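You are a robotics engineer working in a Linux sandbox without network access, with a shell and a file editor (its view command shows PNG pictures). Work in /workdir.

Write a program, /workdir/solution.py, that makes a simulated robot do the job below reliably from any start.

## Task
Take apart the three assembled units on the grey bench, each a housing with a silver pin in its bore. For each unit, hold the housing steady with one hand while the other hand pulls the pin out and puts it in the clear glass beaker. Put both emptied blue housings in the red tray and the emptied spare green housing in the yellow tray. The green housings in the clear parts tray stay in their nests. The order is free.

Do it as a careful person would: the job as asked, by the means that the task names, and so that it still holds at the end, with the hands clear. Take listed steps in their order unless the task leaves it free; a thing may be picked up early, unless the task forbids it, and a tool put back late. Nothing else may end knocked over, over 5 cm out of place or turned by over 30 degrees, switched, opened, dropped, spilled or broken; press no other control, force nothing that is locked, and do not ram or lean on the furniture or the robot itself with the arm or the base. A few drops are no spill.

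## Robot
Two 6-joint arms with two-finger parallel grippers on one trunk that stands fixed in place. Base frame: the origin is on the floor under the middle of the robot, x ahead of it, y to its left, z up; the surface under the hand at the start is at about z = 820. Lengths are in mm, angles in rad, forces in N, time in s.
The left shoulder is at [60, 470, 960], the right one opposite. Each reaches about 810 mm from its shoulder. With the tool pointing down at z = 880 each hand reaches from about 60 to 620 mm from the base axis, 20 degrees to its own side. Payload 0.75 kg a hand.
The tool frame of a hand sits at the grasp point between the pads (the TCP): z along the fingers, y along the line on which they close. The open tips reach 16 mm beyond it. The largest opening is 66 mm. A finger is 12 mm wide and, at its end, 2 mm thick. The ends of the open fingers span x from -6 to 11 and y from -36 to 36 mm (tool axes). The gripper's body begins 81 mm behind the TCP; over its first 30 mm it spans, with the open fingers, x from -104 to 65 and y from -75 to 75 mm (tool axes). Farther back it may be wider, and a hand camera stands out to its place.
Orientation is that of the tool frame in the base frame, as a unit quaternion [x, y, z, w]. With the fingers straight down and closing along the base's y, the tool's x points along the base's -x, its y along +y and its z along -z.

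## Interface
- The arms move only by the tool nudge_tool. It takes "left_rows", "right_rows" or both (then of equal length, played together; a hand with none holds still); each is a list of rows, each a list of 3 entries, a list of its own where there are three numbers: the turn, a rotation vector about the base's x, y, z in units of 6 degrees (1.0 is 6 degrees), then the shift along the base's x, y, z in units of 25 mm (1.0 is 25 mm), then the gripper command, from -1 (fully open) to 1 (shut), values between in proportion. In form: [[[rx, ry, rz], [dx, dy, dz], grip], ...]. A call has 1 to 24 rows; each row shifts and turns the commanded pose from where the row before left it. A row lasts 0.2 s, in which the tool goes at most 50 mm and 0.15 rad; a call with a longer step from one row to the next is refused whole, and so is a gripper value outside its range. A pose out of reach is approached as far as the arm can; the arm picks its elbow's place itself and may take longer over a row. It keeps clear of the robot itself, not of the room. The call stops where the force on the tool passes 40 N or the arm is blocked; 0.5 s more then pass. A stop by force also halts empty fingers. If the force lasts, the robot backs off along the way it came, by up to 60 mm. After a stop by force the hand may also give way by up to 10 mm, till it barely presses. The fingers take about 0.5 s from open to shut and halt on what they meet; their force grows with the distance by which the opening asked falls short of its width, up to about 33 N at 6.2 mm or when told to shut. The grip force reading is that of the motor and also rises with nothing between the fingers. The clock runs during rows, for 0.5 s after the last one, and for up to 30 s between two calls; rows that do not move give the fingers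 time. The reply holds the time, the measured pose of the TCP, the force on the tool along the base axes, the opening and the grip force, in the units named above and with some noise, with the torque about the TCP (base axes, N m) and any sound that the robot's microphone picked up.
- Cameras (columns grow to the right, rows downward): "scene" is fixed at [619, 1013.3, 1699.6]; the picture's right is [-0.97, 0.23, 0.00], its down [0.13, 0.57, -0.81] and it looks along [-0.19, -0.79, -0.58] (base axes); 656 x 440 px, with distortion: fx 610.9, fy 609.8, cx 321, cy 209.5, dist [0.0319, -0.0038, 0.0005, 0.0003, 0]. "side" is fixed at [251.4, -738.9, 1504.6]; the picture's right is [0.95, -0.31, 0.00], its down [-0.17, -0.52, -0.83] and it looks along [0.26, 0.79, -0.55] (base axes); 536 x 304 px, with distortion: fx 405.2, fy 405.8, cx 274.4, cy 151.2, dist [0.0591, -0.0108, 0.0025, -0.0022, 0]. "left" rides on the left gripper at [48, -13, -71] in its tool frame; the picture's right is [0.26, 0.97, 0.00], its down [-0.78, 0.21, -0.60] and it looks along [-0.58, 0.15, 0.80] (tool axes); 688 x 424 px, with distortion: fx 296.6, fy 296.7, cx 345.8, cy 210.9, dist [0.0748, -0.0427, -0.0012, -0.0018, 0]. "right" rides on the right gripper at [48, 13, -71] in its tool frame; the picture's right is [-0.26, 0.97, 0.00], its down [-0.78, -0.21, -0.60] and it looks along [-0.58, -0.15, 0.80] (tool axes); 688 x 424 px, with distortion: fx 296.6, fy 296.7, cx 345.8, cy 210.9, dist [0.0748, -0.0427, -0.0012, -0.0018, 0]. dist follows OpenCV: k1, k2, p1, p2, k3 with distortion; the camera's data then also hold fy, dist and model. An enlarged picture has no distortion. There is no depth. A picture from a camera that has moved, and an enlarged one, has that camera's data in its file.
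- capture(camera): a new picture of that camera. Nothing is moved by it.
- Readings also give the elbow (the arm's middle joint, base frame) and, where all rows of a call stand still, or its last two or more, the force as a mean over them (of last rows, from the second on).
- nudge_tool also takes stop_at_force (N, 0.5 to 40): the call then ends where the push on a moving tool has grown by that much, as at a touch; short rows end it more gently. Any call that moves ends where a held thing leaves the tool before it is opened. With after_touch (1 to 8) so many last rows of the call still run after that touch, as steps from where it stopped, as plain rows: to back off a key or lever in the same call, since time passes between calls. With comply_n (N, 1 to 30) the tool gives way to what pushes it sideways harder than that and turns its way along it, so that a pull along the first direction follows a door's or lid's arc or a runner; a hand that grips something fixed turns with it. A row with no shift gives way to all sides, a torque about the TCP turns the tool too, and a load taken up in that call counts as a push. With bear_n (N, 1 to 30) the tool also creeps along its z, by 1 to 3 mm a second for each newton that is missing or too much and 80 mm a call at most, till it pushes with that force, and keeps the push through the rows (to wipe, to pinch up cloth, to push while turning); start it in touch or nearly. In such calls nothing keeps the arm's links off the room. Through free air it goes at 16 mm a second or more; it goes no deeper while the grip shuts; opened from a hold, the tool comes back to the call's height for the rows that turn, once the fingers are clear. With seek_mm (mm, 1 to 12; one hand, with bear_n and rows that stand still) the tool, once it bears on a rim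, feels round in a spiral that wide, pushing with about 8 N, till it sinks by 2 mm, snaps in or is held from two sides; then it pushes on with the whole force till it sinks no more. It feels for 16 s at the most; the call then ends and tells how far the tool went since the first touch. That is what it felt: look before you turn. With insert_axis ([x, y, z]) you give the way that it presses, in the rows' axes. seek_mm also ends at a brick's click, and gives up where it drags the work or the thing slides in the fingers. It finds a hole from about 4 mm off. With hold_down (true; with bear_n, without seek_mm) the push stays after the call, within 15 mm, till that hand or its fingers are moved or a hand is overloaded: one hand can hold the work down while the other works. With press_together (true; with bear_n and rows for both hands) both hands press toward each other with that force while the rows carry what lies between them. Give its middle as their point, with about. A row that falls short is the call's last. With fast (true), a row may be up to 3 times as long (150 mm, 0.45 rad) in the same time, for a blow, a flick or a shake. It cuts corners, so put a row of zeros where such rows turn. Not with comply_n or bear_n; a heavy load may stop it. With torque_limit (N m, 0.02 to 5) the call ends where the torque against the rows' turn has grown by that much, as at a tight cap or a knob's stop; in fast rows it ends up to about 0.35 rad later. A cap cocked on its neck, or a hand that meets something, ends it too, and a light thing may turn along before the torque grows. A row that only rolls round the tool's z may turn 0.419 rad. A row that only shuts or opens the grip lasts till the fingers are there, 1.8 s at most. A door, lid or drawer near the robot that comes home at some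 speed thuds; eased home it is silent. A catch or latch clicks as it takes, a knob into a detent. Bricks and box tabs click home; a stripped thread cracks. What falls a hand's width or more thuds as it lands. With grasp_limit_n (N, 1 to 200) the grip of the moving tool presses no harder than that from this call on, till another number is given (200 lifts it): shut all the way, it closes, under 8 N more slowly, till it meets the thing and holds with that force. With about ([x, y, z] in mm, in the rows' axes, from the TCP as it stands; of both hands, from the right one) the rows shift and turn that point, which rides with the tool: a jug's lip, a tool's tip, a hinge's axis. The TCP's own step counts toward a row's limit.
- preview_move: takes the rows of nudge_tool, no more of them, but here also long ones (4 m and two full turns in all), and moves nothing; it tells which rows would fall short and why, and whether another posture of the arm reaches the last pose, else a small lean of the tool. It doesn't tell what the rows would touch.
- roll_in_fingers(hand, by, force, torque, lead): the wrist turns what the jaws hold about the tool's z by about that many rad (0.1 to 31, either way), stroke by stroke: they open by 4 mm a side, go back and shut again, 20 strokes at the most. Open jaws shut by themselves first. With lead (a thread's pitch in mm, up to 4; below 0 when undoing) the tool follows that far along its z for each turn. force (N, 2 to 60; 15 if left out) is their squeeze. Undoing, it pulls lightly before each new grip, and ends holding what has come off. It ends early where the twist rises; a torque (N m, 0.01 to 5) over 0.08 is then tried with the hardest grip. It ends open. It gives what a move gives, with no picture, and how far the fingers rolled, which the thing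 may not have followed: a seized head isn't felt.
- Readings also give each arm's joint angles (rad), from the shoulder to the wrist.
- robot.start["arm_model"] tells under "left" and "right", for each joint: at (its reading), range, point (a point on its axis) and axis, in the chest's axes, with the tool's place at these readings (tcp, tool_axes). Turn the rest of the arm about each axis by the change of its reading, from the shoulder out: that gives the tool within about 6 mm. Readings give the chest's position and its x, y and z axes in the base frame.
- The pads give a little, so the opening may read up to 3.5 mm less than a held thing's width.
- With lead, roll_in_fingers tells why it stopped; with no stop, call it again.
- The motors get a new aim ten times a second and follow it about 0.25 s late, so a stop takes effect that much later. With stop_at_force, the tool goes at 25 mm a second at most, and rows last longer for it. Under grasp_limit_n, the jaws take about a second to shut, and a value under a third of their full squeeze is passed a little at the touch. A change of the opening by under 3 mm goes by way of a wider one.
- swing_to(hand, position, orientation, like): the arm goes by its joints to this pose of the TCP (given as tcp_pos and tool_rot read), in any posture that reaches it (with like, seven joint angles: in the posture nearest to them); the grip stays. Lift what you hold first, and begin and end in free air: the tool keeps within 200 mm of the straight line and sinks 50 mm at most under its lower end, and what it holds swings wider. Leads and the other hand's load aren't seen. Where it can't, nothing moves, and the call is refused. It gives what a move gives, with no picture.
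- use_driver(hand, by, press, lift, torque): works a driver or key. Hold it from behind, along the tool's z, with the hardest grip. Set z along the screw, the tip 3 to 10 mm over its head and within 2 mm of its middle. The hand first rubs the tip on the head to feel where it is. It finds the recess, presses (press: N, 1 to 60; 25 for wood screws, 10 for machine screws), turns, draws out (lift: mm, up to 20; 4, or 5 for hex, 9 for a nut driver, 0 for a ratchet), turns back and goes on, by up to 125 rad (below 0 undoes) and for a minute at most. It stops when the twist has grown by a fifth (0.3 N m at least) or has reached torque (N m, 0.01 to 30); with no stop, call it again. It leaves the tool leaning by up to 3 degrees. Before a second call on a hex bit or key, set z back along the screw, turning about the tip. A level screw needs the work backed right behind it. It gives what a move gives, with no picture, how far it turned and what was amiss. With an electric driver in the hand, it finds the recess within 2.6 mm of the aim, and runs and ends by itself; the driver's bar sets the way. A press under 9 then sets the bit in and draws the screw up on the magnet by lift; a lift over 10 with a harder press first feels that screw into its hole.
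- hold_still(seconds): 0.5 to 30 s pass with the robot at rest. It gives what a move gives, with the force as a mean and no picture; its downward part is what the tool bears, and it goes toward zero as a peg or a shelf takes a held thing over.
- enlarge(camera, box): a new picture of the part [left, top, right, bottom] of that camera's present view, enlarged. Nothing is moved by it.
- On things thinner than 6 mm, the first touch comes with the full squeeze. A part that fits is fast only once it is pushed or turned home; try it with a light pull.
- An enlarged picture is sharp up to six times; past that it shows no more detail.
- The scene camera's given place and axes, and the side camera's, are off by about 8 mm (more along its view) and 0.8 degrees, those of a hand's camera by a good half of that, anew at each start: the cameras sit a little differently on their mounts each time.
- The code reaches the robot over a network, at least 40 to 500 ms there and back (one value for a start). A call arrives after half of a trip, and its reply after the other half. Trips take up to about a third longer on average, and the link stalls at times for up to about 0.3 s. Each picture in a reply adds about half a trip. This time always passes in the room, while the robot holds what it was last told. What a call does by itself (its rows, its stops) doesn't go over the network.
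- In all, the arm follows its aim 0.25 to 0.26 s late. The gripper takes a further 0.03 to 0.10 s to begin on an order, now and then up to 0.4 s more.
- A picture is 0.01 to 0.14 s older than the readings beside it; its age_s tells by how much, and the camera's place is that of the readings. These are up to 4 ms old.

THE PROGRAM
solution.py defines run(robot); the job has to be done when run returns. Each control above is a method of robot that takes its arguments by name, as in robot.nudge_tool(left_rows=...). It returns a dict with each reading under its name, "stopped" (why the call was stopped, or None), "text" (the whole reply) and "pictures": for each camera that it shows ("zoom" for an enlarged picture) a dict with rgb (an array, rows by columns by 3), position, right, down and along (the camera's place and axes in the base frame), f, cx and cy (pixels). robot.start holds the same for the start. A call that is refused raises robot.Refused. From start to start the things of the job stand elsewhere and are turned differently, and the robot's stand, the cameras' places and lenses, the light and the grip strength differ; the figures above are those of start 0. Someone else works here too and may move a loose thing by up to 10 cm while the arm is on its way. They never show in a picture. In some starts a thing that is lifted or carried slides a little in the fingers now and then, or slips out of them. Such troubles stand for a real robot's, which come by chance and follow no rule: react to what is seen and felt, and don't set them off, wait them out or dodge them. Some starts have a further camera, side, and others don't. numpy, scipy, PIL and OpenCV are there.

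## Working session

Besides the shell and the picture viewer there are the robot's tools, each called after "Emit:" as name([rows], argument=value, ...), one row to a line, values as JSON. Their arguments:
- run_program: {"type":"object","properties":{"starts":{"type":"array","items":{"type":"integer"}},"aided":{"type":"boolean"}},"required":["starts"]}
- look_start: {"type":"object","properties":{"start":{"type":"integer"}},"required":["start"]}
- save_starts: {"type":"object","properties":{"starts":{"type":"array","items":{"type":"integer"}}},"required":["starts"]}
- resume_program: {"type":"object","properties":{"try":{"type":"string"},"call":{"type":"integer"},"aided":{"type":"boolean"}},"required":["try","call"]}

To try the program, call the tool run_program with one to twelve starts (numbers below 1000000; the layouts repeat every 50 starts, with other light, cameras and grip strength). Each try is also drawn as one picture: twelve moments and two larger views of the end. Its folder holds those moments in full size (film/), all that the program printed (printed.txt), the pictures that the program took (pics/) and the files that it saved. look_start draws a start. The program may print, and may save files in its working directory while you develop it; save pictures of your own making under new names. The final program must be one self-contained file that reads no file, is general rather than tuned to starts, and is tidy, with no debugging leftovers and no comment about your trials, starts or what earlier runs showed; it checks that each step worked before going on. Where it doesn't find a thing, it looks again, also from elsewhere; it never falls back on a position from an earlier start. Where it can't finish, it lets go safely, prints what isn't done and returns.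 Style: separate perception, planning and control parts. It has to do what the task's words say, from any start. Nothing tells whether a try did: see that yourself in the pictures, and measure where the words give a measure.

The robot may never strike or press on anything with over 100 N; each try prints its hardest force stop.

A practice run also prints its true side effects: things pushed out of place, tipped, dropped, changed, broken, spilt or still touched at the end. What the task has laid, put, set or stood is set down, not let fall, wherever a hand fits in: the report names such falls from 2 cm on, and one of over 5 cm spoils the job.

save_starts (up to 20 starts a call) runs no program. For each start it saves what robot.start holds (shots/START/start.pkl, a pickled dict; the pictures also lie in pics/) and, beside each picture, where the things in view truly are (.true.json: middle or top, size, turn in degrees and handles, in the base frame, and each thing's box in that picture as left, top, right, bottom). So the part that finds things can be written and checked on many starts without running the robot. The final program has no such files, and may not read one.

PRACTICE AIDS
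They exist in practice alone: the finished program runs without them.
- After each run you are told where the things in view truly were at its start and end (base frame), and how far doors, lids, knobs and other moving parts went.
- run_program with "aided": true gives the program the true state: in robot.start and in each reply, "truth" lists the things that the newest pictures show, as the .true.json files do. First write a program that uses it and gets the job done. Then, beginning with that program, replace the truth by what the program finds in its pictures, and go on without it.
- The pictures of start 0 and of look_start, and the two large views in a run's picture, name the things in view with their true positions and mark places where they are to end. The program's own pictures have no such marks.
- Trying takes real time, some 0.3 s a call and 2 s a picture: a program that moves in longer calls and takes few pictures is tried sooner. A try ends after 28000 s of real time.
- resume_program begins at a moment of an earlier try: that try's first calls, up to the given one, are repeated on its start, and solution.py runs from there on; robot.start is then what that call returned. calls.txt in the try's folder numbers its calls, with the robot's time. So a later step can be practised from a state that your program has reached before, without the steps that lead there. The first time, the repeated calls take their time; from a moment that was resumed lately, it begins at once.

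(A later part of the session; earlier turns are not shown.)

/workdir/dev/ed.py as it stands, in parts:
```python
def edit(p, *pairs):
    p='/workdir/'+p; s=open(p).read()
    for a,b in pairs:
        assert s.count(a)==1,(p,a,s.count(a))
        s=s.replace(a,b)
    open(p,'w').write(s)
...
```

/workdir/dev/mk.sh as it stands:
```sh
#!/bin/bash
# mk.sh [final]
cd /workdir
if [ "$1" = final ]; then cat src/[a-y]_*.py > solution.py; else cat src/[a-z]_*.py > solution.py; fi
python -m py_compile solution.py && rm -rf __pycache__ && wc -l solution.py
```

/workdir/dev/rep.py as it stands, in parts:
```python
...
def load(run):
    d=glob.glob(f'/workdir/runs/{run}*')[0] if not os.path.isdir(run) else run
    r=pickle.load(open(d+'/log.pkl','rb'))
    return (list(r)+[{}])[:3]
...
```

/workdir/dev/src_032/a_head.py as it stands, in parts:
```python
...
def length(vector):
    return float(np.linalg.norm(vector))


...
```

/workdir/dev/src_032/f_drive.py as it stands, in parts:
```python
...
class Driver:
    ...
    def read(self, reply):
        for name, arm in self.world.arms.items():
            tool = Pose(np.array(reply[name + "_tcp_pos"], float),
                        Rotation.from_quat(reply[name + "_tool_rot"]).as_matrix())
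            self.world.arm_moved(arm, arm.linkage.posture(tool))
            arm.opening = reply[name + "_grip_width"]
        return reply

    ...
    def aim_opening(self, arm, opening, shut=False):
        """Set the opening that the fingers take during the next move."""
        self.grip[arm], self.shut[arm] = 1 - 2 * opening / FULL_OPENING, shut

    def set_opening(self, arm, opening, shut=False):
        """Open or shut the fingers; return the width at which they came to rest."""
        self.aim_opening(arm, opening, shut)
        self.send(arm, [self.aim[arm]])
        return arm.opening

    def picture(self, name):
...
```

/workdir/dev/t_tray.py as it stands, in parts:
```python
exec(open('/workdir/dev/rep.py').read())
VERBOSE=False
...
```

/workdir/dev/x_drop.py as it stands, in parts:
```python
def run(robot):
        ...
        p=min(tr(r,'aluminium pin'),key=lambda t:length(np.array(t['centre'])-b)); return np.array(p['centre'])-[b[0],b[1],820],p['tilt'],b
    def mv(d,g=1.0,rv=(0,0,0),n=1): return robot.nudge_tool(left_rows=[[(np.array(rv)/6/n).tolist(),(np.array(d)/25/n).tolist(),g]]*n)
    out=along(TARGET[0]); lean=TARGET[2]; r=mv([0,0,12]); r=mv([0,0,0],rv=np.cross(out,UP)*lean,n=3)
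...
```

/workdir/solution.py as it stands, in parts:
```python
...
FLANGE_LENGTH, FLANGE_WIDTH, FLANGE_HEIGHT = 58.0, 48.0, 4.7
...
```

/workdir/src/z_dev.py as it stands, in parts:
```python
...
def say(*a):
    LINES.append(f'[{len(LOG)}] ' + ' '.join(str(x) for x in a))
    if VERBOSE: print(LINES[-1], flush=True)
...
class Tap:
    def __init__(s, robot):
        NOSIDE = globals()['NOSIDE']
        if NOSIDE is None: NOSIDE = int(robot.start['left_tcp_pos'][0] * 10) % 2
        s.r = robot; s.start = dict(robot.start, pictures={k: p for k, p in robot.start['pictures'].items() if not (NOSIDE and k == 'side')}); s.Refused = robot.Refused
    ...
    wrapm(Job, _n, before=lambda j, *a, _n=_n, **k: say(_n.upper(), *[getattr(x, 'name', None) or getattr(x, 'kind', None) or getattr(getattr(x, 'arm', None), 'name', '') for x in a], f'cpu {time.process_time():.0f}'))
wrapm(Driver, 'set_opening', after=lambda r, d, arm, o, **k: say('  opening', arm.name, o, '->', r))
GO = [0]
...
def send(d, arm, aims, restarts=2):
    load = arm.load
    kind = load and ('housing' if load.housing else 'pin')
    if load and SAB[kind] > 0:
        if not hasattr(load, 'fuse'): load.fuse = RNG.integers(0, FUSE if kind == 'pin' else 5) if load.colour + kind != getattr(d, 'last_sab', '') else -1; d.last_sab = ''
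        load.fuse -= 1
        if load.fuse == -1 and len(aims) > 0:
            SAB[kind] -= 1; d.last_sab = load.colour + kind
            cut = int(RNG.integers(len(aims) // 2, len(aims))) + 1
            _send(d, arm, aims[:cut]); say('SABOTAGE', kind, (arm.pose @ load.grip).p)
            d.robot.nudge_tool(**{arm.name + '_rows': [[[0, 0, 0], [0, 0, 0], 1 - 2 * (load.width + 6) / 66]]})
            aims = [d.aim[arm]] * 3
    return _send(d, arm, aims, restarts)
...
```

```bash
cd /workdir; python - <<'E'
import sys; sys.path.insert(0,'dev')
from ed import *
edit('src/f_drive.py',
 ('''        """Open or shut the fingers; return the width at which they came to rest."""
        self.aim_opening(arm, opening, shut)
        self.send(arm, [self.aim[arm]])
        return arm.opening
''','''        """Open or shut the fingers while the arm stands still."""
        self.aim_opening(arm, opening, shut)
        self.send(arm, [self.aim[arm]])
'''))
edit('src/z_dev.py', ("say('  opening', arm.name, o, '->', r))", "say('  opening', arm.name, round(o, 1), '->', arm.opening))"))
E
dev/mk.sh
```

```text
2575 solution.py
```

Emit:
run_program(starts=[600,601,402,413,422,516,614,615,618,619,620,621], aided=true)

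```text
start 600: the program ran to its end; ended at 415 s after 240 calls; force stops 0; side effects: none; picture: runs/034_start600/film.png
truly, at the start (base frame, mm): bearing housing middle [360.0, -150.0, 831.0], turned -90.0 degrees; aluminium pin middle [360.0, -150.0, 848.0], turned -90.0 degrees; lab beaker middle [569.0, 2.0, 867.0], turned 123.0 degrees; bearing housing middle [360.0, -20.0, 831.0], turned -90.0 degrees; aluminium pin middle [360.0, -20.0, 848.0], turned -90.0 degrees; spare bearing housing middle [360.0, 110.0, 830.0], turned -90.0 degrees; short aluminium pin middle [360.0, 110.0, 844.0], turned -90.0 degrees; reject tray middle [622.0, -177.0, 837.0], turned -10.0 degrees; hold tray middle [478.0, 173.0, 837.0], turned -177.0 degrees; laptop power plug middle [540.0, -347.0, 865.0], turned 90.0 degrees; camera data plug middle [540.0, -433.0, 877.0], turned 90.0 degrees; inspect button middle [555.0, 312.0, 880.0], slid to -0.0 (shut 0.0, open 4.0); recipe dial middle [555.0, 367.0, 880.0], turned to -45.0 degrees (shut -45.0, open 45.0)
truly, at the end (base frame, mm): bearing housing middle [605.0, -224.0, 835.0], turned -177.0 degrees; aluminium pin middle [579.0, -12.0, 852.0], turned -54.0 degrees; lab beaker middle [569.0, -3.0, 867.0], turned 126.0 degrees; bearing housing middle [641.0, -156.0, 835.0], turned -98.0 degrees; aluminium pin middle [572.0, 16.0, 852.0], turned -38.0 degrees; spare bearing housing middle [484.0, 137.0, 834.0], turned -73.0 degrees; short aluminium pin middle [551.0, -6.0, 848.0], turned -35.0 degrees; reject tray middle [622.0, -177.0, 837.0], turned -10.0 degrees; hold tray middle [478.0, 173.0, 837.0], turned -177.0 degrees; laptop power plug middle [540.0, -347.0, 865.0], turned 90.0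 degrees; inspect button middle [555.0, 312.0, 880.0], slid to -0.0 (shut 0.0, open 4.0); camera data plug middle [540.0, -433.0, 877.0], turned 90.0 degrees; recipe dial middle [555.0, 367.0, 880.0], turned to -45.0 degrees (shut -45.0, open 45.0); beacon switch middle [555.0, 422.0, 880.0], turned to 90.0 degrees (shut 0.0, open 90.0)
truly, parts that move: inspect button slides from 0 (shut) to 4 (open) mm: -0 at the start, -0 to -0 on the way, -0 at the end; recipe dial turns from -45 (shut) to 45 (open) degrees: -45 at the start, -45 to -45 on the way, -45 at the end; beacon switch turns from 0 (shut) to 90 (open) degrees: 90 at the start, 90 to 90 on the way, 90 at the end; camera switch turns from 0 (shut) to 90 (open) degrees: 90 at the start, 90 to 90 on the way, 90 at the end
PINS ['r13 z32 t0', 'r19 z32 t0', 'r18 z28 t0'] False
[]

start 601: the program ran to its end; ended at 412 s after 256 calls; force stops 0; side effects: none; picture: runs/034_start601/film.png
truly, at the start (base frame, mm): bearing housing middle [360.0, -100.0, 831.0], turned -90.0 degrees; aluminium pin middle [360.0, -100.0, 848.0], turned -90.0 degrees; lab beaker middle [587.0, 35.0, 867.0], turned 171.0 degrees; bearing housing middle [360.0, 30.0, 831.0], turned -90.0 degrees; aluminium pin middle [360.0, 30.0, 848.0], turned -90.0 degrees; spare bearing housing middle [360.0, 160.0, 830.0], turned -90.0 degrees; short aluminium pin middle [360.0, 160.0, 844.0], turned -90.0 degrees; reject tray middle [601.0, -146.0, 837.0], turned -7.0 degrees; hold tray middle [611.0, 200.0, 837.0], turned -169.0 degrees; laptop power plug middle [540.0, -297.0, 865.0], turned 90.0 degrees; inspect button middle [555.0, 362.0, 880.0], slid to -0.0 (shut 0.0, open 4.0); camera data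 plug middle [540.0, -383.0, 877.0], turned 90.0 degrees
truly, at the end (base frame, mm): bearing housing middle [584.0, -194.0, 835.0], turned -157.0 degrees; aluminium pin middle [599.0, 18.0, 852.0], turned -44.0 degrees; lab beaker middle [586.0, 27.0, 867.0], turned 174.0 degrees; bearing housing middle [615.0, -126.0, 835.0], turned -116.0 degrees; aluminium pin middle [572.0, 17.0, 852.0], turned -42.0 degrees; spare bearing housing middle [593.0, 235.0, 834.0], turned -68.0 degrees; short aluminium pin middle [585.0, 42.0, 848.0], turned -36.0 degrees; reject tray middle [601.0, -146.0, 837.0], turned -7.0 degrees; hold tray middle [611.0, 200.0, 837.0], turned -169.0 degrees; laptop power plug middle [540.0, -297.0, 865.0], turned 90.0 degrees; camera data plug middle [540.0, -383.0, 877.0], turned 90.0 degrees; inspect button middle [555.0, 362.0, 880.0], slid to -0.0 (shut 0.0, open 4.0); recipe dial middle [555.0, 417.0, 880.0], turned to -45.0 degrees (shut -45.0, open 45.0); beacon switch middle [555.0, 472.0, 880.0], turned to 90.0 degrees (shut 0.0, open 90.0)
truly, parts that move: inspect button slides from 0 (shut) to 4 (open) mm: -0 at the start, -0 to -0 on the way, -0 at the end; recipe dial turns from -45 (shut) to 45 (open) degrees: -45 at the start, -45 to -45 on the way, -45 at the end; beacon switch turns from 0 (shut) to 90 (open) degrees: 90 at the start, 90 to 90 on the way, 90 at the end; camera switch turns from 0 (shut) to 90 (open) degrees: 90 at the start, 90 to 90 on the way, 90 at the end
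PINS ['r16 z32 t0', 'r17 z32 t0', 'r15 z28 t0'] False
[]

start 402: the program ran to its end; ended at 467 s after 246 calls; force stops 0; side effects: none; picture: runs/034_start402/film.png
truly, at the start (base frame, mm): bearing housing middle [360.0, -100.0, 831.0], turned -90.0 degrees; aluminium pin middle [360.0, -100.0, 848.0], turned -90.0 degrees; lab beaker middle [564.0, 32.0, 867.0], turned 140.0 degrees; bearing housing middle [360.0, 30.0, 831.0], turned -90.0 degrees; aluminium pin middle [360.0, 30.0, 848.0], turned -90.0 degrees; spare bearing housing middle [360.0, 160.0, 830.0], turned -90.0 degrees; short aluminium pin middle [360.0, 160.0, 844.0], turned -90.0 degrees; reject tray middle [620.0, -133.0, 837.0], turned -6.0 degrees; hold tray middle [516.0, 236.0, 837.0], turned -82.0 degrees; laptop power plug middle [540.0, -297.0, 865.0], turned 90.0 degrees; inspect button middle [555.0, 362.0, 880.0], slid to -0.0 (shut 0.0, open 4.0); camera data plug middle [540.0, -383.0, 877.0], turned 90.0 degrees
truly, at the end (base frame, mm): bearing housing middle [606.0, -179.0, 835.0], turned -98.0 degrees; aluminium pin middle [581.0, 11.0, 852.0], turned -69.0 degrees; lab beaker middle [576.0, 26.0, 867.0], turned 139.0 degrees; bearing housing middle [636.0, -98.0, 835.0], turned -70.0 degrees; aluminium pin middle [589.0, 39.0, 852.0], turned -42.0 degrees; spare bearing housing middle [564.0, 243.0, 834.0], turned -68.0 degrees; short aluminium pin middle [559.0, 36.0, 848.0], turned -35.0 degrees; reject tray middle [620.0, -133.0, 837.0], turned -6.0 degrees; hold tray middle [516.0, 236.0, 837.0], turned -82.0 degrees; laptop power plug middle [540.0, -297.0, 865.0], turned 90.0 degrees; camera data plug middle [540.0, -383.0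, 877.0], turned 90.0 degrees; inspect button middle [555.0, 362.0, 880.0], slid to -0.0 (shut 0.0, open 4.0); recipe dial middle [555.0, 417.0, 880.0], turned to -45.0 degrees (shut -45.0, open 45.0); beacon switch middle [555.0, 472.0, 880.0], turned to 90.0 degrees (shut 0.0, open 90.0)
truly, parts that move: inspect button slides from 0 (shut) to 4 (open) mm: -0 at the start, -0 to -0 on the way, -0 at the end; recipe dial turns from -45 (shut) to 45 (open) degrees: -45 at the start, -45 to -45 on the way, -45 at the end; beacon switch turns from 0 (shut) to 90 (open) degrees: 90 at the start, 90 to 90 on the way, 90 at the end; camera switch turns from 0 (shut) to 90 (open) degrees: 90 at the start, 90 to 90 on the way, 90 at the end
PINS ['r16 z32 t0', 'r18 z32 t0', 'r20 z28 t0'] False
[]

start 413: the program ran to its end; ended at 459 s after 268 calls; force stops 1, the hardest at 40 N; side effects: none; picture: runs/034_start413/film.png
truly, at the start (base frame, mm): bearing housing middle [410.0, -150.0, 831.0], turned -90.0 degrees; aluminium pin middle [410.0, -150.0, 848.0], turned -90.0 degrees; lab beaker middle [642.0, 10.0, 867.0], turned 10.0 degrees; bearing housing middle [410.0, -20.0, 831.0], turned -90.0 degrees; aluminium pin middle [410.0, -20.0, 848.0], turned -90.0 degrees; spare bearing housing middle [410.0, 110.0, 830.0], turned -90.0 degrees; short aluminium pin middle [410.0, 110.0, 844.0], turned -90.0 degrees; reject tray middle [591.0, -159.0, 837.0], turned 17.0 degrees; hold tray middle [603.0, 172.0, 839.0], turned -163.0 degrees
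truly, at the end (base frame, mm): bearing housing middle [577.0, -113.0, 835.0], turned -149.0 degrees; aluminium pin middle [636.0, 21.0, 849.0], turned -101.0 degrees; lab beaker middle [634.0, 20.0, 867.0], turned 7.0 degrees; bearing housing middle [601.0, -182.0, 835.0], turned -114.0 degrees; aluminium pin middle [615.0, 19.0, 887.0], turned -45.0 degrees; spare bearing housing middle [608.0, 169.0, 835.0], turned -72.0 degrees; short aluminium pin middle [636.0, 38.0, 884.0], turned -26.0 degrees; reject tray middle [591.0, -159.0, 837.0], turned 17.0 degrees; hold tray middle [603.0, 172.0, 839.0], turned -163.0 degrees
truly, parts that move: inspect button slides from 0 (shut) to 4 (open) mm: -0 at the start, -0 to -0 on the way, -0 at the end; recipe dial turns from -45 (shut) to 45 (open) degrees: -45 at the start, -45 to -45 on the way, -45 at the end; beacon switch turns from 0 (shut) to 90 (open) degrees: 90 at the start, 90 to 90 on the way, 90 at the end; camera switch turns from 0 (shut) to 90 (open) degrees: 90 at the start, 90 to 90 on the way, 90 at the end
PINS ['r2 z29 t59', 'r19 z67 t3', 'r18 z64 t16'] True
['[38] STOP stopped in row 4 (left hand): the force on the tool passed its limit a']

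start 422: the program ran to its end; ended at 475 s after 279 calls; force stops 0; side effects: none; picture: runs/034_start422/film.png
truly, at the start (base frame, mm): bearing housing middle [460.0, -150.0, 831.0], turned -90.0 degrees; aluminium pin middle [460.0, -150.0, 848.0], turned -90.0 degrees; lab beaker middle [625.0, 16.0, 867.0], turned 0.0 degrees; bearing housing middle [460.0, -20.0, 831.0], turned -90.0 degrees; aluminium pin middle [460.0, -20.0, 848.0], turned -90.0 degrees; spare bearing housing middle [460.0, 110.0, 830.0], turned -90.0 degrees; short aluminium pin middle [460.0, 110.0, 844.0], turned -90.0 degrees; reject tray middle [672.0, -185.0, 837.0], turned -66.0 degrees; hold tray middle [700.0, 195.0, 837.0], turned -56.0 degrees; inspect button middle [655.0, 312.0, 880.0], slid to -0.0 (shut 0.0, open 4.0); laptop power plug middle [640.0, -347.0, 865.0], turned 90.0 degrees
truly, at the end (base frame, mm): bearing housing middle [631.0, -205.0, 835.0], turned -77.0 degrees; aluminium pin middle [615.0, 20.0, 852.0], turned -32.0 degrees; lab beaker middle [629.0, 21.0, 867.0], turned 4.0 degrees; bearing housing middle [695.0, -176.0, 835.0], turned -176.0 degrees; aluminium pin middle [635.0, 36.0, 852.0], turned -49.0 degrees; spare bearing housing middle [672.0, 176.0, 834.0], turned -99.0 degrees; short aluminium pin middle [643.0, 9.0, 848.0], turned -68.0 degrees; reject tray middle [672.0, -185.0, 837.0], turned -66.0 degrees; hold tray middle [700.0, 195.0, 837.0], turned -56.0 degrees
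truly, parts that move: inspect button slides from 0 (shut) to 4 (open) mm: -0 at the start, -0 to -0 on the way, -0 at the end; recipe dial turns from -45 (shut) to 45 (open) degrees: -45 at the start, -45 to -45 on the way, -45 at the end; beacon switch turns from 0 (shut) to 90 (open) degrees: 90 at the start, 90 to 90 on the way, 90 at the end; camera switch turns from 0 (shut) to 90 (open) degrees: 90 at the start, 90 to 90 on the way, 90 at the end
PINS ['r14 z32 t0', 'r16 z32 t0', 'r18 z28 t0'] True
[]

start 516: the program ran to its end; ended at 423 s after 243 calls; force stops 0; side effects: none; picture: runs/034_start516/film.png
truly, at the start (base frame, mm): bearing housing middle [410.0, -150.0, 831.0], turned -90.0 degrees; aluminium pin middle [410.0, -150.0, 848.0], turned -90.0 degrees; lab beaker middle [624.0, -8.0, 867.0], turned 22.0 degrees; bearing housing middle [410.0, -20.0, 831.0], turned -90.0 degrees; aluminium pin middle [410.0, -20.0, 848.0], turned -90.0 degrees; spare bearing housing middle [410.0, 110.0, 830.0], turned -90.0 degrees; short aluminium pin middle [410.0, 110.0, 844.0], turned -90.0 degrees; reject tray middle [673.0, -181.0, 837.0], turned -159.0 degrees; hold tray middle [557.0, 180.0, 837.0], turned 44.0 degrees; inspect button middle [605.0, 312.0, 880.0], slid to -0.0 (shut 0.0, open 4.0)
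truly, at the end (base frame, mm): bearing housing middle [659.0, -138.0, 835.0], turned -149.0 degrees; aluminium pin middle [610.0, -3.0, 849.0], turned -57.0 degrees; lab beaker middle [609.0, -3.0, 867.0], turned 22.0 degrees; bearing housing middle [679.0, -205.0, 835.0], turned 180.0 degrees; aluminium pin middle [602.0, 15.0, 888.0], turned -44.0 degrees; spare bearing housing middle [557.0, 182.0, 834.0], turned -92.0 degrees; short aluminium pin middle [601.0, -10.0, 887.0], turned -76.0 degrees; reject tray middle [673.0, -181.0, 837.0], turned -159.0 degrees; hold tray middle [557.0, 180.0, 837.0], turned 44.0 degrees
truly, parts that move: inspect button slides from 0 (shut) to 4 (open) mm: -0 at the start, -0 to -0 on the way, -0 at the end; recipe dial turns from -45 (shut) to 45 (open) degrees: -45 at the start, -45 to -45 on the way, -45 at the end; beacon switch turns from 0 (shut) to 90 (open) degrees: 90 at the start, 90 to 90 on the way, 90 at the end; camera switch turns from 0 (shut) to 90 (open) degrees: 90 at the start, 90 to 90 on the way, 90 at the end
PINS ['r1 z29 t59', 'r19 z68 t3', 'r11 z67 t29'] False
[]

start 614: the program ran to its end; ended at 515 s after 253 calls; force stops 0; side effects: none; picture: runs/034_start614/film.png
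truly, at the start (base frame, mm): bearing housing middle [410.0, -150.0, 831.0], turned -90.0 degrees; aluminium pin middle [410.0, -150.0, 848.0], turned -90.0 degrees; lab beaker middle [528.0, 89.0, 867.0], turned -89.0 degrees; bearing housing middle [410.0, -20.0, 831.0], turned -90.0 degrees; aluminium pin middle [410.0, -20.0, 848.0], turned -90.0 degrees; spare bearing housing middle [410.0, 110.0, 830.0], turned -90.0 degrees; short aluminium pin middle [410.0, 110.0, 844.0], turned -90.0 degrees; reject tray middle [598.0, -235.0, 839.0], turned -92.0 degrees; hold tray middle [616.0, 206.0, 837.0], turned -92.0 degrees; inspect button middle [605.0, 312.0, 880.0], slid to -0.0 (shut 0.0, open 4.0)
truly, at the end (base frame, mm): bearing housing middle [554.0, -234.0, 837.0], turned -94.0 degrees; aluminium pin middle [546.0, 88.0, 852.0], turned -19.0 degrees; lab beaker middle [528.0, 89.0, 867.0], turned -88.0 degrees; bearing housing middle [637.0, -238.0, 837.0], turned -135.0 degrees; aluminium pin middle [524.0, 73.0, 852.0], turned -87.0 degrees; spare bearing housing middle [593.0, 208.0, 834.0], turned -54.0 degrees; reject tray middle [598.0, -235.0, 839.0], turned -92.0 degrees; hold tray middle [616.0, 206.0, 837.0], turned -92.0 degrees; laptop power plug middle [590.0, -347.0, 865.0], turned 90.0 degrees; inspect button middle [605.0, 312.0, 880.0], slid to -0.0 (shut 0.0, open 4.0)
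truly, parts that move: inspect button slides from 0 (shut) to 4 (open) mm: -0 at the start, -0 to -0 on the way, -0 at the end; recipe dial turns from -45 (shut) to 45 (open) degrees: -45 at the start, -45 to -45 on the way, -45 at the end; beacon switch turns from 0 (shut) to 90 (open) degrees: 90 at the start, 90 to 90 on the way, 90 at the end; camera switch turns from 0 (shut) to 90 (open) degrees: 90 at the start, 90 to 90 on the way, 90 at the end
PINS ['r18 z32 t0', 'r16 z32 t0', 'r17 z28 t0'] True
[]

start 615: the program ran to its end; ended at 604 s after 302 calls; force stops 0; side effects: none; picture: runs/034_start615/film.png
truly, at the start (base frame, mm): bearing housing middle [410.0, -200.0, 831.0], turned -90.0 degrees; aluminium pin middle [410.0, -200.0, 848.0], turned -90.0 degrees; lab beaker middle [494.0, -53.0, 867.0], turned -169.0 degrees; bearing housing middle [410.0, -70.0, 831.0], turned -90.0 degrees; aluminium pin middle [410.0, -70.0, 848.0], turned -90.0 degrees; spare bearing housing middle [410.0, 60.0, 830.0], turned -90.0 degrees; short aluminium pin middle [410.0, 60.0, 844.0], turned -90.0 degrees; reject tray middle [639.0, -205.0, 837.0], turned 73.0 degrees; hold tray middle [564.0, 103.0, 837.0], turned -70.0 degrees; laptop power plug middle [590.0, -397.0, 865.0], turned 90.0 degrees; inspect button middle [605.0, 262.0, 880.0], slid to -0.0 (shut 0.0, open 4.0)
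truly, at the end (base frame, mm): bearing housing middle [681.0, -204.0, 835.0], turned 174.0 degrees; aluminium pin middle [476.0, -45.0, 852.0], turned -21.0 degrees; lab beaker middle [494.0, -50.0, 867.0], turned -171.0 degrees; bearing housing middle [596.0, -192.0, 835.0], turned -121.0 degrees; aluminium pin middle [501.0, -37.0, 852.0], turned -107.0 degrees; spare bearing housing middle [542.0, 96.0, 834.0], turned -79.0 degrees; short aluminium pin middle [495.0, -68.0, 848.0], turned -86.0 degrees; reject tray middle [639.0, -205.0, 837.0], turned 73.0 degrees; hold tray middle [564.0, 103.0, 837.0], turned -70.0 degrees
truly, parts that move: inspect button slides from 0 (shut) to 4 (open) mm: -0 at the start, -0 to -0 on the way, -0 at the end; recipe dial turns from -45 (shut) to 45 (open) degrees: -45 at the start, -45 to -45 on the way, -45 at the end; beacon switch turns from 0 (shut) to 90 (open) degrees: 90 at the start, 90 to 90 on the way, 90 at the end; camera switch turns from 0 (shut) to 90 (open) degrees: 90 at the start, 90 to 90 on the way, 90 at the end
Setback: the blue housing has been moved
PINS ['r19 z32 t0', 'r15 z32 t0', 'r18 z28 t0'] True
[]

start 618: the program ran to its end; ended at 476 s after 246 calls; force stops 2, the hardest at 40 N; side effects: none; picture: runs/034_start618/film.png
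truly, at the start (base frame, mm): bearing housing middle [360.0, -100.0, 831.0], turned -90.0 degrees; aluminium pin middle [360.0, -100.0, 848.0], turned -90.0 degrees; lab beaker middle [635.0, 24.0, 867.0], turned 124.0 degrees; bearing housing middle [360.0, 30.0, 831.0], turned -90.0 degrees; aluminium pin middle [360.0, 30.0, 848.0], turned -90.0 degrees; spare bearing housing middle [360.0, 160.0, 830.0], turned -90.0 degrees; short aluminium pin middle [360.0, 160.0, 844.0], turned -90.0 degrees; reject tray middle [569.0, -150.0, 839.0], turned 124.0 degrees; hold tray middle [526.0, 201.0, 837.0], turned 77.0 degrees; inspect button middle [555.0, 362.0, 880.0], slid to -0.0 (shut 0.0, open 4.0); laptop power plug middle [540.0, -297.0, 865.0], turned 90.0 degrees; recipe dial middle [555.0, 417.0, 880.0], turned to -45.0 degrees (shut -45.0, open 45.0); beacon switch middle [555.0, 472.0, 880.0], turned to 90.0 degrees (shut 0.0, open 90.0)
truly, at the end (base frame, mm): bearing housing middle [531.0, -177.0, 837.0], turned -59.0 degrees; aluminium pin middle [653.0, 28.0, 852.0], turned -30.0 degrees; lab beaker middle [636.0, 24.0, 867.0], turned 128.0 degrees; bearing housing middle [594.0, -148.0, 837.0], turned -133.0 degrees; aluminium pin middle [630.0, 41.0, 852.0], turned -31.0 degrees; spare bearing housing middle [563.0, 194.0, 834.0], turned -78.0 degrees; short aluminium pin middle [624.0, 12.0, 848.0], turned -9.0 degrees; reject tray middle [569.0, -150.0, 839.0], turned 124.0 degrees; hold tray middle [526.0, 201.0, 837.0], turned 77.0 degrees; laptop power plug middle [540.0, -297.0, 865.0], turned 90.0 degrees; camera data plug middle [540.0, -383.0, 877.0], turned 90.0 degrees; inspect button middle [555.0, 362.0, 880.0], slid to -0.0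 (shut 0.0, open 4.0); recipe dial middle [555.0, 417.0, 880.0], turned to -45.0 degrees (shut -45.0, open 45.0); beacon switch middle [555.0, 472.0, 880.0], turned to 90.0 degrees (shut 0.0, open 90.0)
truly, parts that move: inspect button slides from 0 (shut) to 4 (open) mm: -0 at the start, -0 to -0 on the way, -0 at the end; recipe dial turns from -45 (shut) to 45 (open) degrees: -45 at the start, -45 to -45 on the way, -45 at the end; beacon switch turns from 0 (shut) to 90 (open) degrees: 90 at the start, 90 to 90 on the way, 90 at the end; camera switch turns from 0 (shut) to 90 (open) degrees: 90 at the start, 90 to 90 on the way, 90 at the end
PINS ['r17 z32 t0', 'r18 z32 t0', 'r17 z28 t0'] False
['[38] STOP stopped in row 3 (left hand): the force on the tool passed its limit a', '[115] STOP stopped in row 3 (left hand): the force on the tool passed its limit ']

start 619: the program ran to its end; ended at 483 s after 275 calls; force stops 0; side effects: none; picture: runs/034_start619/film.png
truly, at the start (base frame, mm): bearing housing middle [360.0, -150.0, 831.0], turned -90.0 degrees; aluminium pin middle [360.0, -150.0, 848.0], turned -90.0 degrees; lab beaker middle [504.0, -19.0, 867.0], turned -32.0 degrees; bearing housing middle [360.0, -20.0, 831.0], turned -90.0 degrees; aluminium pin middle [360.0, -20.0, 848.0], turned -90.0 degrees; spare bearing housing middle [360.0, 110.0, 830.0], turned -90.0 degrees; short aluminium pin middle [360.0, 110.0, 844.0], turned -90.0 degrees; reject tray middle [538.0, -193.0, 837.0], turned -49.0 degrees; hold tray middle [557.0, 173.0, 837.0], turned -57.0 degrees; inspect button middle [555.0, 312.0, 880.0], slid to -0.0 (shut 0.0, open 4.0); laptop power plug middle [540.0, -347.0, 865.0],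 turned 90.0 degrees; recipe dial middle [555.0, 367.0, 880.0], turned to -45.0 degrees (shut -45.0, open 45.0)
truly, at the end (base frame, mm): bearing housing middle [576.0, -163.0, 835.0], turned -59.0 degrees; aluminium pin middle [516.0, -39.0, 852.0], turned -65.0 degrees; lab beaker middle [507.0, -22.0, 867.0], turned -30.0 degrees; bearing housing middle [521.0, -208.0, 835.0], turned -117.0 degrees; aluminium pin middle [493.0, -24.0, 852.0], turned -44.0 degrees; spare bearing housing middle [587.0, 194.0, 834.0], turned -67.0 degrees; short aluminium pin middle [518.0, -7.0, 848.0], turned -105.0 degrees; reject tray middle [538.0, -193.0, 837.0], turned -49.0 degrees; hold tray middle [557.0, 173.0, 837.0], turned -57.0 degrees; inspect button middle [555.0, 312.0, 880.0], slid to -0.0 (shut 0.0, open 4.0); laptop power plug middle [540.0, -347.0, 865.0], turned 90.0 degrees; recipe dial middle [555.0, 367.0, 880.0], turned to -45.0 degrees (shut -45.0, open 45.0); beacon switch middle [555.0, 422.0, 880.0], turned to 90.0 degrees (shut 0.0, open 90.0); camera data plug middle [540.0, -433.0, 877.0], turned 90.0 degrees; camera switch middle [555.0, 475.0, 880.0], turned to 90.0 degrees (shut 0.0, open 90.0)
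truly, parts that move: inspect button slides from 0 (shut) to 4 (open) mm: -0 at the start, -0 to -0 on the way, -0 at the end; recipe dial turns from -45 (shut) to 45 (open) degrees: -45 at the start, -45 to -45 on the way, -45 at the end; beacon switch turns from 0 (shut) to 90 (open) degrees: 90 at the start, 90 to 90 on the way, 90 at the end; camera switch turns from 0 (shut) to 90 (open) degrees: 90 at the start, 90 to 90 on the way, 90 at the end
Setback: the left hand lost its load
PINS ['r19 z32 t0', 'r14 z32 t0', 'r19 z28 t0'] False
[]

start 620: the program ran to its end; ended at 420 s after 246 calls; force stops 0; side effects: none; picture: runs/034_start620/film.png
truly, at the start (base frame, mm): bearing housing middle [410.0, -100.0, 831.0], turned -90.0 degrees; aluminium pin middle [410.0, -100.0, 848.0], turned -90.0 degrees; lab beaker middle [506.0, 35.0, 867.0], turned -29.0 degrees; bearing housing middle [410.0, 30.0, 831.0], turned -90.0 degrees; aluminium pin middle [410.0, 30.0, 848.0], turned -90.0 degrees; spare bearing housing middle [410.0, 160.0, 830.0], turned -90.0 degrees; short aluminium pin middle [410.0, 160.0, 844.0], turned -90.0 degrees; reject tray middle [601.0, -137.0, 837.0], turned 36.0 degrees; hold tray middle [627.0, 212.0, 837.0], turned -122.0 degrees; laptop power plug middle [590.0, -297.0, 865.0], turned 90.0 degrees
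truly, at the end (base frame, mm): bearing housing middle [574.0, -98.0, 835.0], turned -128.0 degrees; aluminium pin middle [514.0, 18.0, 852.0], turned -78.0 degrees; lab beaker middle [498.0, 30.0, 867.0], turned -23.0 degrees; bearing housing middle [622.0, -167.0, 835.0], turned -117.0 degrees; aluminium pin middle [490.0, 43.0, 852.0], turned -91.0 degrees; spare bearing housing middle [598.0, 231.0, 834.0], turned -73.0 degrees; short aluminium pin middle [486.0, 23.0, 901.0], turned -116.0 degrees; reject tray middle [601.0, -137.0, 837.0], turned 36.0 degrees; hold tray middle [627.0, 212.0, 837.0], turned -122.0 degrees; laptop power plug middle [590.0, -297.0, 865.0], turned 90.0 degrees
truly, parts that move: inspect button slides from 0 (shut) to 4 (open) mm: -0 at the start, -0 to -0 on the way, -0 at the end; recipe dial turns from -45 (shut) to 45 (open) degrees: -45 at the start, -45 to -45 on the way, -45 at the end; beacon switch turns from 0 (shut) to 90 (open) degrees: 90 at the start, 90 to 90 on the way, 90 at the end; camera switch turns from 0 (shut) to 90 (open) degrees: 90 at the start, 90 to 90 on the way, 90 at the end
PINS ['r20 z32 t0', 'r15 z32 t0', 'r14 z81 t25'] False
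[]

start 621: the program ran to its end; ended at 426 s after 242 calls; force stops 0; side effects: none; picture: runs/034_start621/film.png
truly, at the start (base frame, mm): bearing housing middle [410.0, -100.0, 831.0], turned -90.0 degrees; aluminium pin middle [410.0, -100.0, 848.0], turned -90.0 degrees; lab beaker middle [583.0, 58.0, 867.0], turned -24.0 degrees; bearing housing middle [410.0, 30.0, 831.0], turned -90.0 degrees; aluminium pin middle [410.0, 30.0, 848.0], turned -90.0 degrees; spare bearing housing middle [410.0, 160.0, 830.0], turned -90.0 degrees; short aluminium pin middle [410.0, 160.0, 844.0], turned -90.0 degrees; reject tray middle [620.0, -149.0, 837.0], turned -7.0 degrees; hold tray middle [589.0, 215.0, 837.0], turned 113.0 degrees; inspect button middle [605.0, 362.0, 880.0], slid to -0.0 (shut 0.0, open 4.0)
truly, at the end (base frame, mm): bearing housing middle [616.0, -196.0, 835.0], turned -96.0 degrees; aluminium pin middle [603.0, 51.0, 852.0], turned -76.0 degrees; lab beaker middle [604.0, 67.0, 867.0], turned -34.0 degrees; bearing housing middle [624.0, -126.0, 835.0], turned -118.0 degrees; aluminium pin middle [601.0, 83.0, 852.0], turned -32.0 degrees; spare bearing housing middle [557.0, 201.0, 834.0], turned -93.0 degrees; short aluminium pin middle [623.0, 72.0, 848.0], turned -54.0 degrees; reject tray middle [620.0, -149.0, 837.0], turned -8.0 degrees; hold tray middle [589.0, 215.0, 837.0], turned 113.0 degrees; laptop power plug middle [590.0, -297.0, 865.0], turned 90.0 degrees
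truly, parts that move: inspect button slides from 0 (shut) to 4 (open) mm: -0 at the start, -0 to -0 on the way, -0 at the end; recipe dial turns from -45 (shut) to 45 (open) degrees: -45 at the start, -45 to -45 on the way, -45 at the end; beacon switch turns from 0 (shut) to 90 (open) degrees: 90 at the start, 90 to 90 on the way, 90 at the end; camera switch turns from 0 (shut) to 90 (open) degrees: 90 at the start, 90 to 90 on the way, 90 at the end
Setback: the blue housing has been moved
PINS ['r16 z32 t0', 'r16 z32 t0', 'r20 z28 t0'] False
[]
```

```bash
cd /workdir; for r in 034_start413 034_start618; do grep -B4 -A4 "STOP" runs/$r/trace.txt | cut -c1-190; done; python - <<'E'
exec(open('/workdir/dev/rep.py').read())
for r,ii in (('034_start413',[38]),('034_start618',[38,115])):
    start,log,snap=load(r)
    for i in ii:
        for k in (i-2,i-1,i):
            n,kw,e=log[k]
            if n=='nudge_tool': print(r,k+1,len(kw['left_rows']),e['left_tcp_pos'],np.degrees(e['left_joint angles']).round(),e['left_wrist_force'],e['stopped'])
start,log,snap=load('034_start621')
last=None
for k,(n,kw,e) in enumerate(log):
    B=[t for t in e.get('truth') or [] if t['name']=='lab beaker']
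    if B and (last is None or length(np.subtract(B[0]['centre'],last))>1.5): last=B[0]['centre']; print(k+1,last,B[0]['yaw'],B[0]['tilt'])
E
grep -n "DROP\|lower\|29.5\|pins" runs/034_start621/trace.txt | cut -c1-150
```

```text
[32]   go left x1 0.8 [ 0.  -0.1 -0.8]
[33]   opening left 16.5 -> 24.0
[35] DROP left  left cpu 13
[37]   see left #37 red [ 595.3 -163.9  820.6] d[ 4.3 -4.9] y-1
[38] STOP stopped in row 4 (left hand): the force on the tool passed its limit at 40 N (the readings are from after the stop); the commanded pose is now the measured one
[40]   see left #40 red [ 594.8 -163.9  820.6] d[ 3.8 -4.9] y-1 | beaker [647.6   6.3 820. ] d[ 3.7 -4.1]
[42]   see left #42 red [ 594.9 -163.9  820.5] d[ 3.9 -4.9] y-1 | beaker [647.6   6.3 820.1] d[ 3.6 -4. ]
[44]   go left x1 2.1 [ 1.4 -1.6  0.4]
[45]   go left x1 2.1 [2.1 0.1 0.2]
[31]   opening left 16.5 -> 23.7
[33] DROP left  left cpu 16
[35]   see left #35 red [ 572.5 -150.1  820.6] d[ 3.5 -0.1] y-0 | beaker [638.5  26.6 820.1] d[4.6 1. ]
[37]   see left #37 red? [ 572.2 -150.   820.6] d[3.2 0. ] y-0 | beaker [638.3  26.8 820.1] d[4.4 1.2]
[38] STOP stopped in row 3 (left hand): the force on the tool passed its limit at 40 N (the readings are from after the stop); the commanded pose is now the measured one
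[43]   go left x4 1.7 [-1.  -0.8  1.2]
[44]   go left x1 0.6 [ 0.1 -0.  -0.6]
[45]   go left x1 1.9 [ 0.3  0.5 -1.8]
[46]   go left x1 2.2 [-0.5 -1.6  1.3]
--
[107]   opening left 16.5 -> 23.7
[109] DROP left  left cpu 37
[112]   see left #112 red? [ 570.9 -150.9  820.8] d[ 1.9 -0.9] y-0 | beaker [641.8  29.1 820.2] d[4.  0.4]
[114]   see left #114 red? [ 570.8 -151.   820.8] d[ 1.8 -1. ] y-0 | beaker [641.8  29.  820.2] d[4.  0.3]
[115] STOP stopped in row 3 (left hand): the force on the tool passed its limit at 40 N (the readings are from after the stop); the commanded pose is now the measured one
[117]   go left x1 1.6 [ 1.4  0.  -0.6]
[118]   go left x1 1.7 [ 0.5 -1.2 -1.1]
[119]   go left x1 2.0 [-0.7 -0.6 -1.7]
[120]   go left x1 2.4 [ 1.1 -0.2  2.2]
034_start413 38 12 [635.1, 73.4, 985.5] [ 32.  51.   0.  34.  12.  55. -23.] [-27.5, 16.6, -7.3] stopped in row 4 (left hand): the force on the tool passed its limit at 40 N (the readings are from after the stop); the commanded pose is now the measured one
034_start413 39 11 [564.0, -10.8, 973.0] [ 42.  45.   0.  49.   8.  40. -14.] [3.5, -1.1, 5.5] None
034_start618 38 9 [586.5, -1.1, 989.4] [ 46.  49.   0.  39. -20.  48.  30.] [-21.4, 23.5, -6.6] stopped in row 3 (left hand): the force on the tool passed its limit at 40 N (the readings are from after the stop); the commanded pose is now the measured one
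034_start618 39 9 [584.7, 66.6, 974.3] [ 42.  34.   0.  73. -36.  23.  45.] [18.8, -17.2, -3.4] None
034_start618 115 9 [592.5, 1.4, 990.8] [ 46.  50.   0.  37. -21.  48.  30.] [-23.7, 23.5, -5.9] stopped in row 3 (left hand): the force on the tool passed its limit at 40 N (the readings are from after the stop); the commanded pose is now the measured one
034_start618 116 9 [583.8, 70.0, 973.1] [ 41.  34.   0.  73. -35.  24.  44.] [18.2, -17.6, -3.7] None
1 [583.0, 58.0, 867.0] -24.0 0
53 [584.0, 56.0, 868.0] -24.0 0
55 [586.0, 57.0, 867.0] -24.0 0
125 [589.0, 59.0, 867.0] -26.0 0
126 [597.0, 64.0, 867.0] -33.0 0
204 [600.0, 64.0, 867.0] -34.0 0
206 [604.0, 67.0, 867.0] -34.0 0
29:[37] DROP left  left cpu 14
39:[49]   lower True foot 70
45:[54]   lower True foot 42
46:[55]   opening left 29.5 -> 30.2
52:[68]   pins [('b', [6, -18, 32], 2)] 1 [0.8]  true [([5, -16, 32], 0)]
65:[83]   lower True foot 3
71:[91]   pins [('b', [6, -18, 32], 1)] 1 [0.8]  true [([5, -16, 32], 0)]
87:[108] DROP left  left cpu 35
97:[122]   lower True foot 69
101:[125]   lower True foot 51
102:[126]   opening left 29.5 -> 29.5
108:[139]   pins [('b', [-1, -19, 33], 1), ('b', [-2, 15, 34], 5)] 1 [0.82, 0.45]  true [([-2, -17, 32], 0), ([-2, 15, 32], 0)]
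117:[147]   pins [('b', [-1, -19, 33], 1), ('b', [-2, 15, 34], 5)] 1 [0.81, 0.44]  true [([-2, -17, 32], 0), ([-2, 15, 32], 0)]
130:[164]   lower True foot 4
136:[172]   pins [('b', [-1, -20, 33], 1), ('b', [-2, 14, 34], 3)] 1 [0.82, 0.43]  true [([-2, -17, 32], 0), ([-2, 15, 32], 0)]
152:[189] DROP left  left cpu 77
162:[202]   lower True foot 70
166:[205]   lower True foot 54
167:[206]   opening left 29.5 -> 29.6
173:[219]   pins [('b', [-1, -18, 33], 1), ('b', [-3, 16, 34], 1), ('g', [19, 4, 29], 1)] 1 [0.78, 0.62, 0.55, 0.58, 0.3]  true [([-3, -15, 32], 0), (
186:[234]   lower True foot 5
192:[242]   pins [('b', [-2, -18, 33], 1), ('b', [-4, 16, 33], 1), ('g', [18, 4, 28], 2)] 1 [0.78, 0.62, 0.57, 0.58, 0.32]  true [([-3, -15, 32], 0), 
```

```bash
cd /workdir; dev/mk.sh final; awk 'length>110' solution.py; python -m pyflakes solution.py 2>&1 | head; python - <<'E'
import ast,re,collections
s=open('/workdir/solution.py').read(); t=ast.parse(s)
names=[]
for n in ast.walk(t):
    if isinstance(n,(ast.FunctionDef,ast.ClassDef)): names.append(n.name)
for n in t.body:
    if isinstance(n,ast.Assign):
        for x in ast.walk(n.targets[0]):
            if isinstance(x,ast.Name): names.append(x.id)
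for n in ast.walk(t):
    if isinstance(n,ast.Attribute) and isinstance(n.ctx,ast.Store): names.append(n.attr)
for n in set(names):
    if len(re.findall(r'\b'+n+r'\b',s))<2: print('unused',n)
for f in ast.walk(t):
    if isinstance(f,ast.FunctionDef):
        used={x.id for x in ast.walk(f) if isinstance(x,ast.Name) and isinstance(x.ctx,ast.Load)}
        st={x.id for x in ast.walk(f) if isinstance(x,ast.Name) and isinstance(x.ctx,ast.Store)}|{a.arg for a in f.args.args}
        u=st-used-{'_','self'}
        if u: print(f.name,u)
E
grep -n -i "truth\|trial\|start [0-9]\|debug\|open(\|pickle\|TODO\|print(" solution.py; sed -n 135,269p src/c_glass.py
```

```text
2458 solution.py
python3.13: No module named pyflakes
unused __matmul__
unused __str__
2073:        print("Setback:", setback)
2458:        print("Not done:", note)
            lengthwise = -(self.blurred[tolerance][at] * steps.conj() ** 2).real / spans
            total += share * (lengthwise - 0.2 * spans * self.open[at]).sum(1)
        return total / self.scale / 200


def best_lie(maps, size, guesses, merit, freedom=1.0):
    """Refine the most promising guesses by their edges and their merit on other grounds.

    Returns the best rating, the part of it that the edges give, and the lie that has it.
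    """
    def rate(lies, tolerance):
        return np.concatenate([
            np.mean([edges.scores(part, size, tolerance) for edges in maps], 0) + merit(part)
            for part in np.array_split(lies, len(lies) // 8000 + 1)])

    random, lies, sight = np.random.default_rng(0), guesses, unit_vectors(maps[0].camera.p)
    for keep, tolerance, spreads in ((150, 1.5, (2.5, 1.5)), (30, 0.7, (1.5, 1.0, 0.7)),
                                     (6, 0.0, (1.5, 1.0, 0.6, 0.4, 0.3))):
        lies = lies[np.argsort(-rate(lies, tolerance))[:keep]]
        for spread in spreads:
            shape = (len(lies), 6000 // keep)
            noise = random.normal(0, spread, shape + (6,)) * np.repeat([1, 0.03], 3)
            noise *= random.random(shape + (1,))
            noise[..., :3] += random.normal(0, spread, shape + (1,)) * sight
            noise[:, 0] = 0
            variants = lies[:, None] + noise * freedom
            variants[..., 3:] = unit_vectors(variants[..., 3:])
            ratings = rate(variants.reshape(-1, 6), tolerance).reshape(shape)
            lies = variants[np.arange(len(lies)), ratings.argmax(1)]
    best = lies[[ratings.max(1).argmax()]]
    return ratings.max(), ratings.max() - merit(best)[0], best[0]


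def lowest_levels(lies, size):
    return lies[:, 2] - size / 2 * np.abs(lies[:, 5]) - PIN_RADIUS * np.hypot(lies[:, 3], lies[:, 4])


def depths_in_wall(lies, size):
    """How deep each lie, given from the beaker's foot, is in its wall."""
    ends = lies[:, None, :3] + np.array([[1 - size / 2], [size / 2 - 1]]) * lies[:, None, 3:]
    outward, axes = unit_vectors(ends * [1, 1, 0]), lies[:, None, 3:]
    edges = ends + PIN_RADIUS * unit_vectors(outward - axes * (outward * axes).sum(2, keepdims=True))
    above = np.maximum(0, edges[..., 2] - BEAKER_HEIGHT)
    return (np.hypot(edges[..., 0], edges[..., 1]) - 0.6 * above).max(1) - BEAKER_BORE


def depths_in_pin(lies, size, other):
    """Roughly how deep each lie is in another pin."""
    steps = np.linspace(-1, 1, 4)[:, None] * (size / 2 - PIN_RADIUS)
    own, half = lies[:, None, :3] + steps * lies[:, None, 3:] - other.lie[:3], other.size / 2 - PIN_RADIUS
    nearest = np.clip(own @ other.lie[3:], -half, half)[..., None] * other.lie[3:]
    return 2 * PIN_RADIUS - np.linalg.norm(own - nearest, axis=2).min(1)


def lies_on_grid(reach, step, level, axis):
    steps = np.arange(-reach, reach + 0.1, step)
    return np.pad(box(steps, steps, [level]), ((0, 0), (0, 3))) + np.r_[0, 0, 0, axis]


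@functools.lru_cache(maxsize=None)
def lies_in_beaker(size, highest):
    """Lies of all kinds that the beaker has room for, with their lowest point below some level."""
    random = np.random.default_rng(0)
    lies = np.c_[random.uniform([-22, -22, 14], [22, 22, 95], (300000, 3)),
                 unit_vectors(random.normal(size=(300000, 3)) * [1, 1, 1.5])]
    lowest = lowest_levels(lies, size)
    lies[:, 2] -= np.where(lowest < 12, lowest - BEAKER_FLOOR, 0)
    return np.vstack([lies_on_grid(21, 1.5, BEAKER_FLOOR + size / 2, UP),
                      lies[(depths_in_wall(lies, size) < 3) & (lowest < highest)][:50000]])


def fit_in_beaker(maps, candidates, settled, alone):
    """The best lie for one of some like pins beside those already settled; see best_lie."""
    size, former = candidates[0].size, np.array([pin.lie for pin in candidates])
    trust = np.array([0.15 if pin.located else 0.04 for pin in candidates])

    def merit(lies):
        height = lowest_levels(lies, size) - BEAKER_FLOOR
        depths = [-height, depths_in_wall(lies, size)] + [depths_in_pin(lies, size, pin) for pin in settled]
        standing_up = np.exp((np.abs(lies[:, 5]) - 1) / 0.002 - height ** 2 / 8)
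        unmoved = np.exp((np.abs(lies[:, 3:] @ former[:, 3:].T) - 1) / 0.03
                         - np.square(lies[:, None, :3] - former[:, :3]).sum(2) / 50)
        return (0.05 * standing_up + (trust * unmoved).max(1) - (0.008 if alone else 0.001) * height
                - 0.03 * np.maximum(np.array(depths) - 1.5, 0).sum(0))

    return best_lie(maps, size, np.vstack([former, lies_in_beaker(size, 12 if alone else 65)]), merit)


def gaps_to_boss(lies, size, colour):
    """How far each lie, given from a housing's foot, is from its boss; negative within it."""
    boss = np.vstack([circle(radius, level, 24) for radius in (BORE_RADIUS, BOSS_RADIUS[colour])
                      for level in (BOSS_HEIGHT[colour], BOSS_HEIGHT[colour] / 2)])
    offsets = boss - lies[:, None, :3]
    lengthwise = np.einsum("ijk,ik->ij", offsets, lies[:, 3:])
    across = np.sqrt(np.maximum(np.einsum("ijk,ijk->ij", offsets, offsets) - lengthwise ** 2, 0))
    return np.maximum(across - PIN_RADIUS, np.abs(lengthwise) - size / 2).min(1)


@functools.lru_cache(maxsize=None)
def lies_on_housing(size, colour):
    """Lies of all kinds that touch a housing's boss, most of them nearly upright."""
    random, found = np.random.default_rng(0), [lies_on_grid(3, 1.0, size / 2, UP)]
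    for lean in np.geomspace(0.01, 3, 30):
        lies = np.c_[random.uniform([-28, -28, 12], [28, 28, 30 + size / 2], (10000, 3)),
                     unit_vectors(random.normal(UP, lean, (10000, 3)))]
        found.append(lies[(np.abs(gaps_to_boss(lies, size, colour)) < 2) & (lowest_levels(lies, size) > -1)])
    return np.vstack(found)


def is_seated(lies, size):
    """Whether lies, given from a housing's foot, are those of a pin that is fully in its bore."""
    return (np.linalg.norm(lies[:, :3] - size / 2 * UP, axis=1) < 4.5) & (np.abs(lies[:, 5]) > 0.99)


def fit_on_housing(maps, size, colour):
    """The best lie for a pin that is seated in a housing, is cocked in its mouth or rests on its boss."""
    def merit(lies):
        faults = np.array([np.abs(gaps_to_boss(lies, size, colour)), -lowest_levels(lies, size)])
        hidden_part = 0.12 * is_seated(lies, size)
        return hidden_part - 0.03 * np.maximum(faults - 1.5, 0).sum(0)

    return best_lie(maps, size, lies_on_housing(size, colour), merit)


def fit_on_bench(maps, size, reach, floor):
    """The best lie for a pin that lies or stands within reach of the maps' origin, on a given floor."""
    lying = np.vstack([lies_on_grid(reach, 3.0, PIN_RADIUS, along(heading)) for heading in range(0, 180, 12)])
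    upright = lies_on_grid(reach, 2.0, size / 2, UP)
    fits = []
    for guesses, freedom in ((lying, [1, 1, 0, 1, 1, 0]), (upright, [1, 1, 0, 0, 0, 0])):
        guesses[:, 2] += floor(guesses[:, :3])
        fits.append(best_lie(maps, size, guesses, lambda lies: np.zeros(len(lies)), np.array(freedom)))
    return max(fits, key=lambda fit: fit[0])
```

```bash
cd /workdir; cp solution.py dev/final_b.py; dev/mk.sh; cat >> solution.py <<'E'
BOSS_GRIP = FLANGE_HEIGHT + 6.5
E
python -m py_compile solution.py; rm -rf __pycache__
```

```text
2575 solution.py
```

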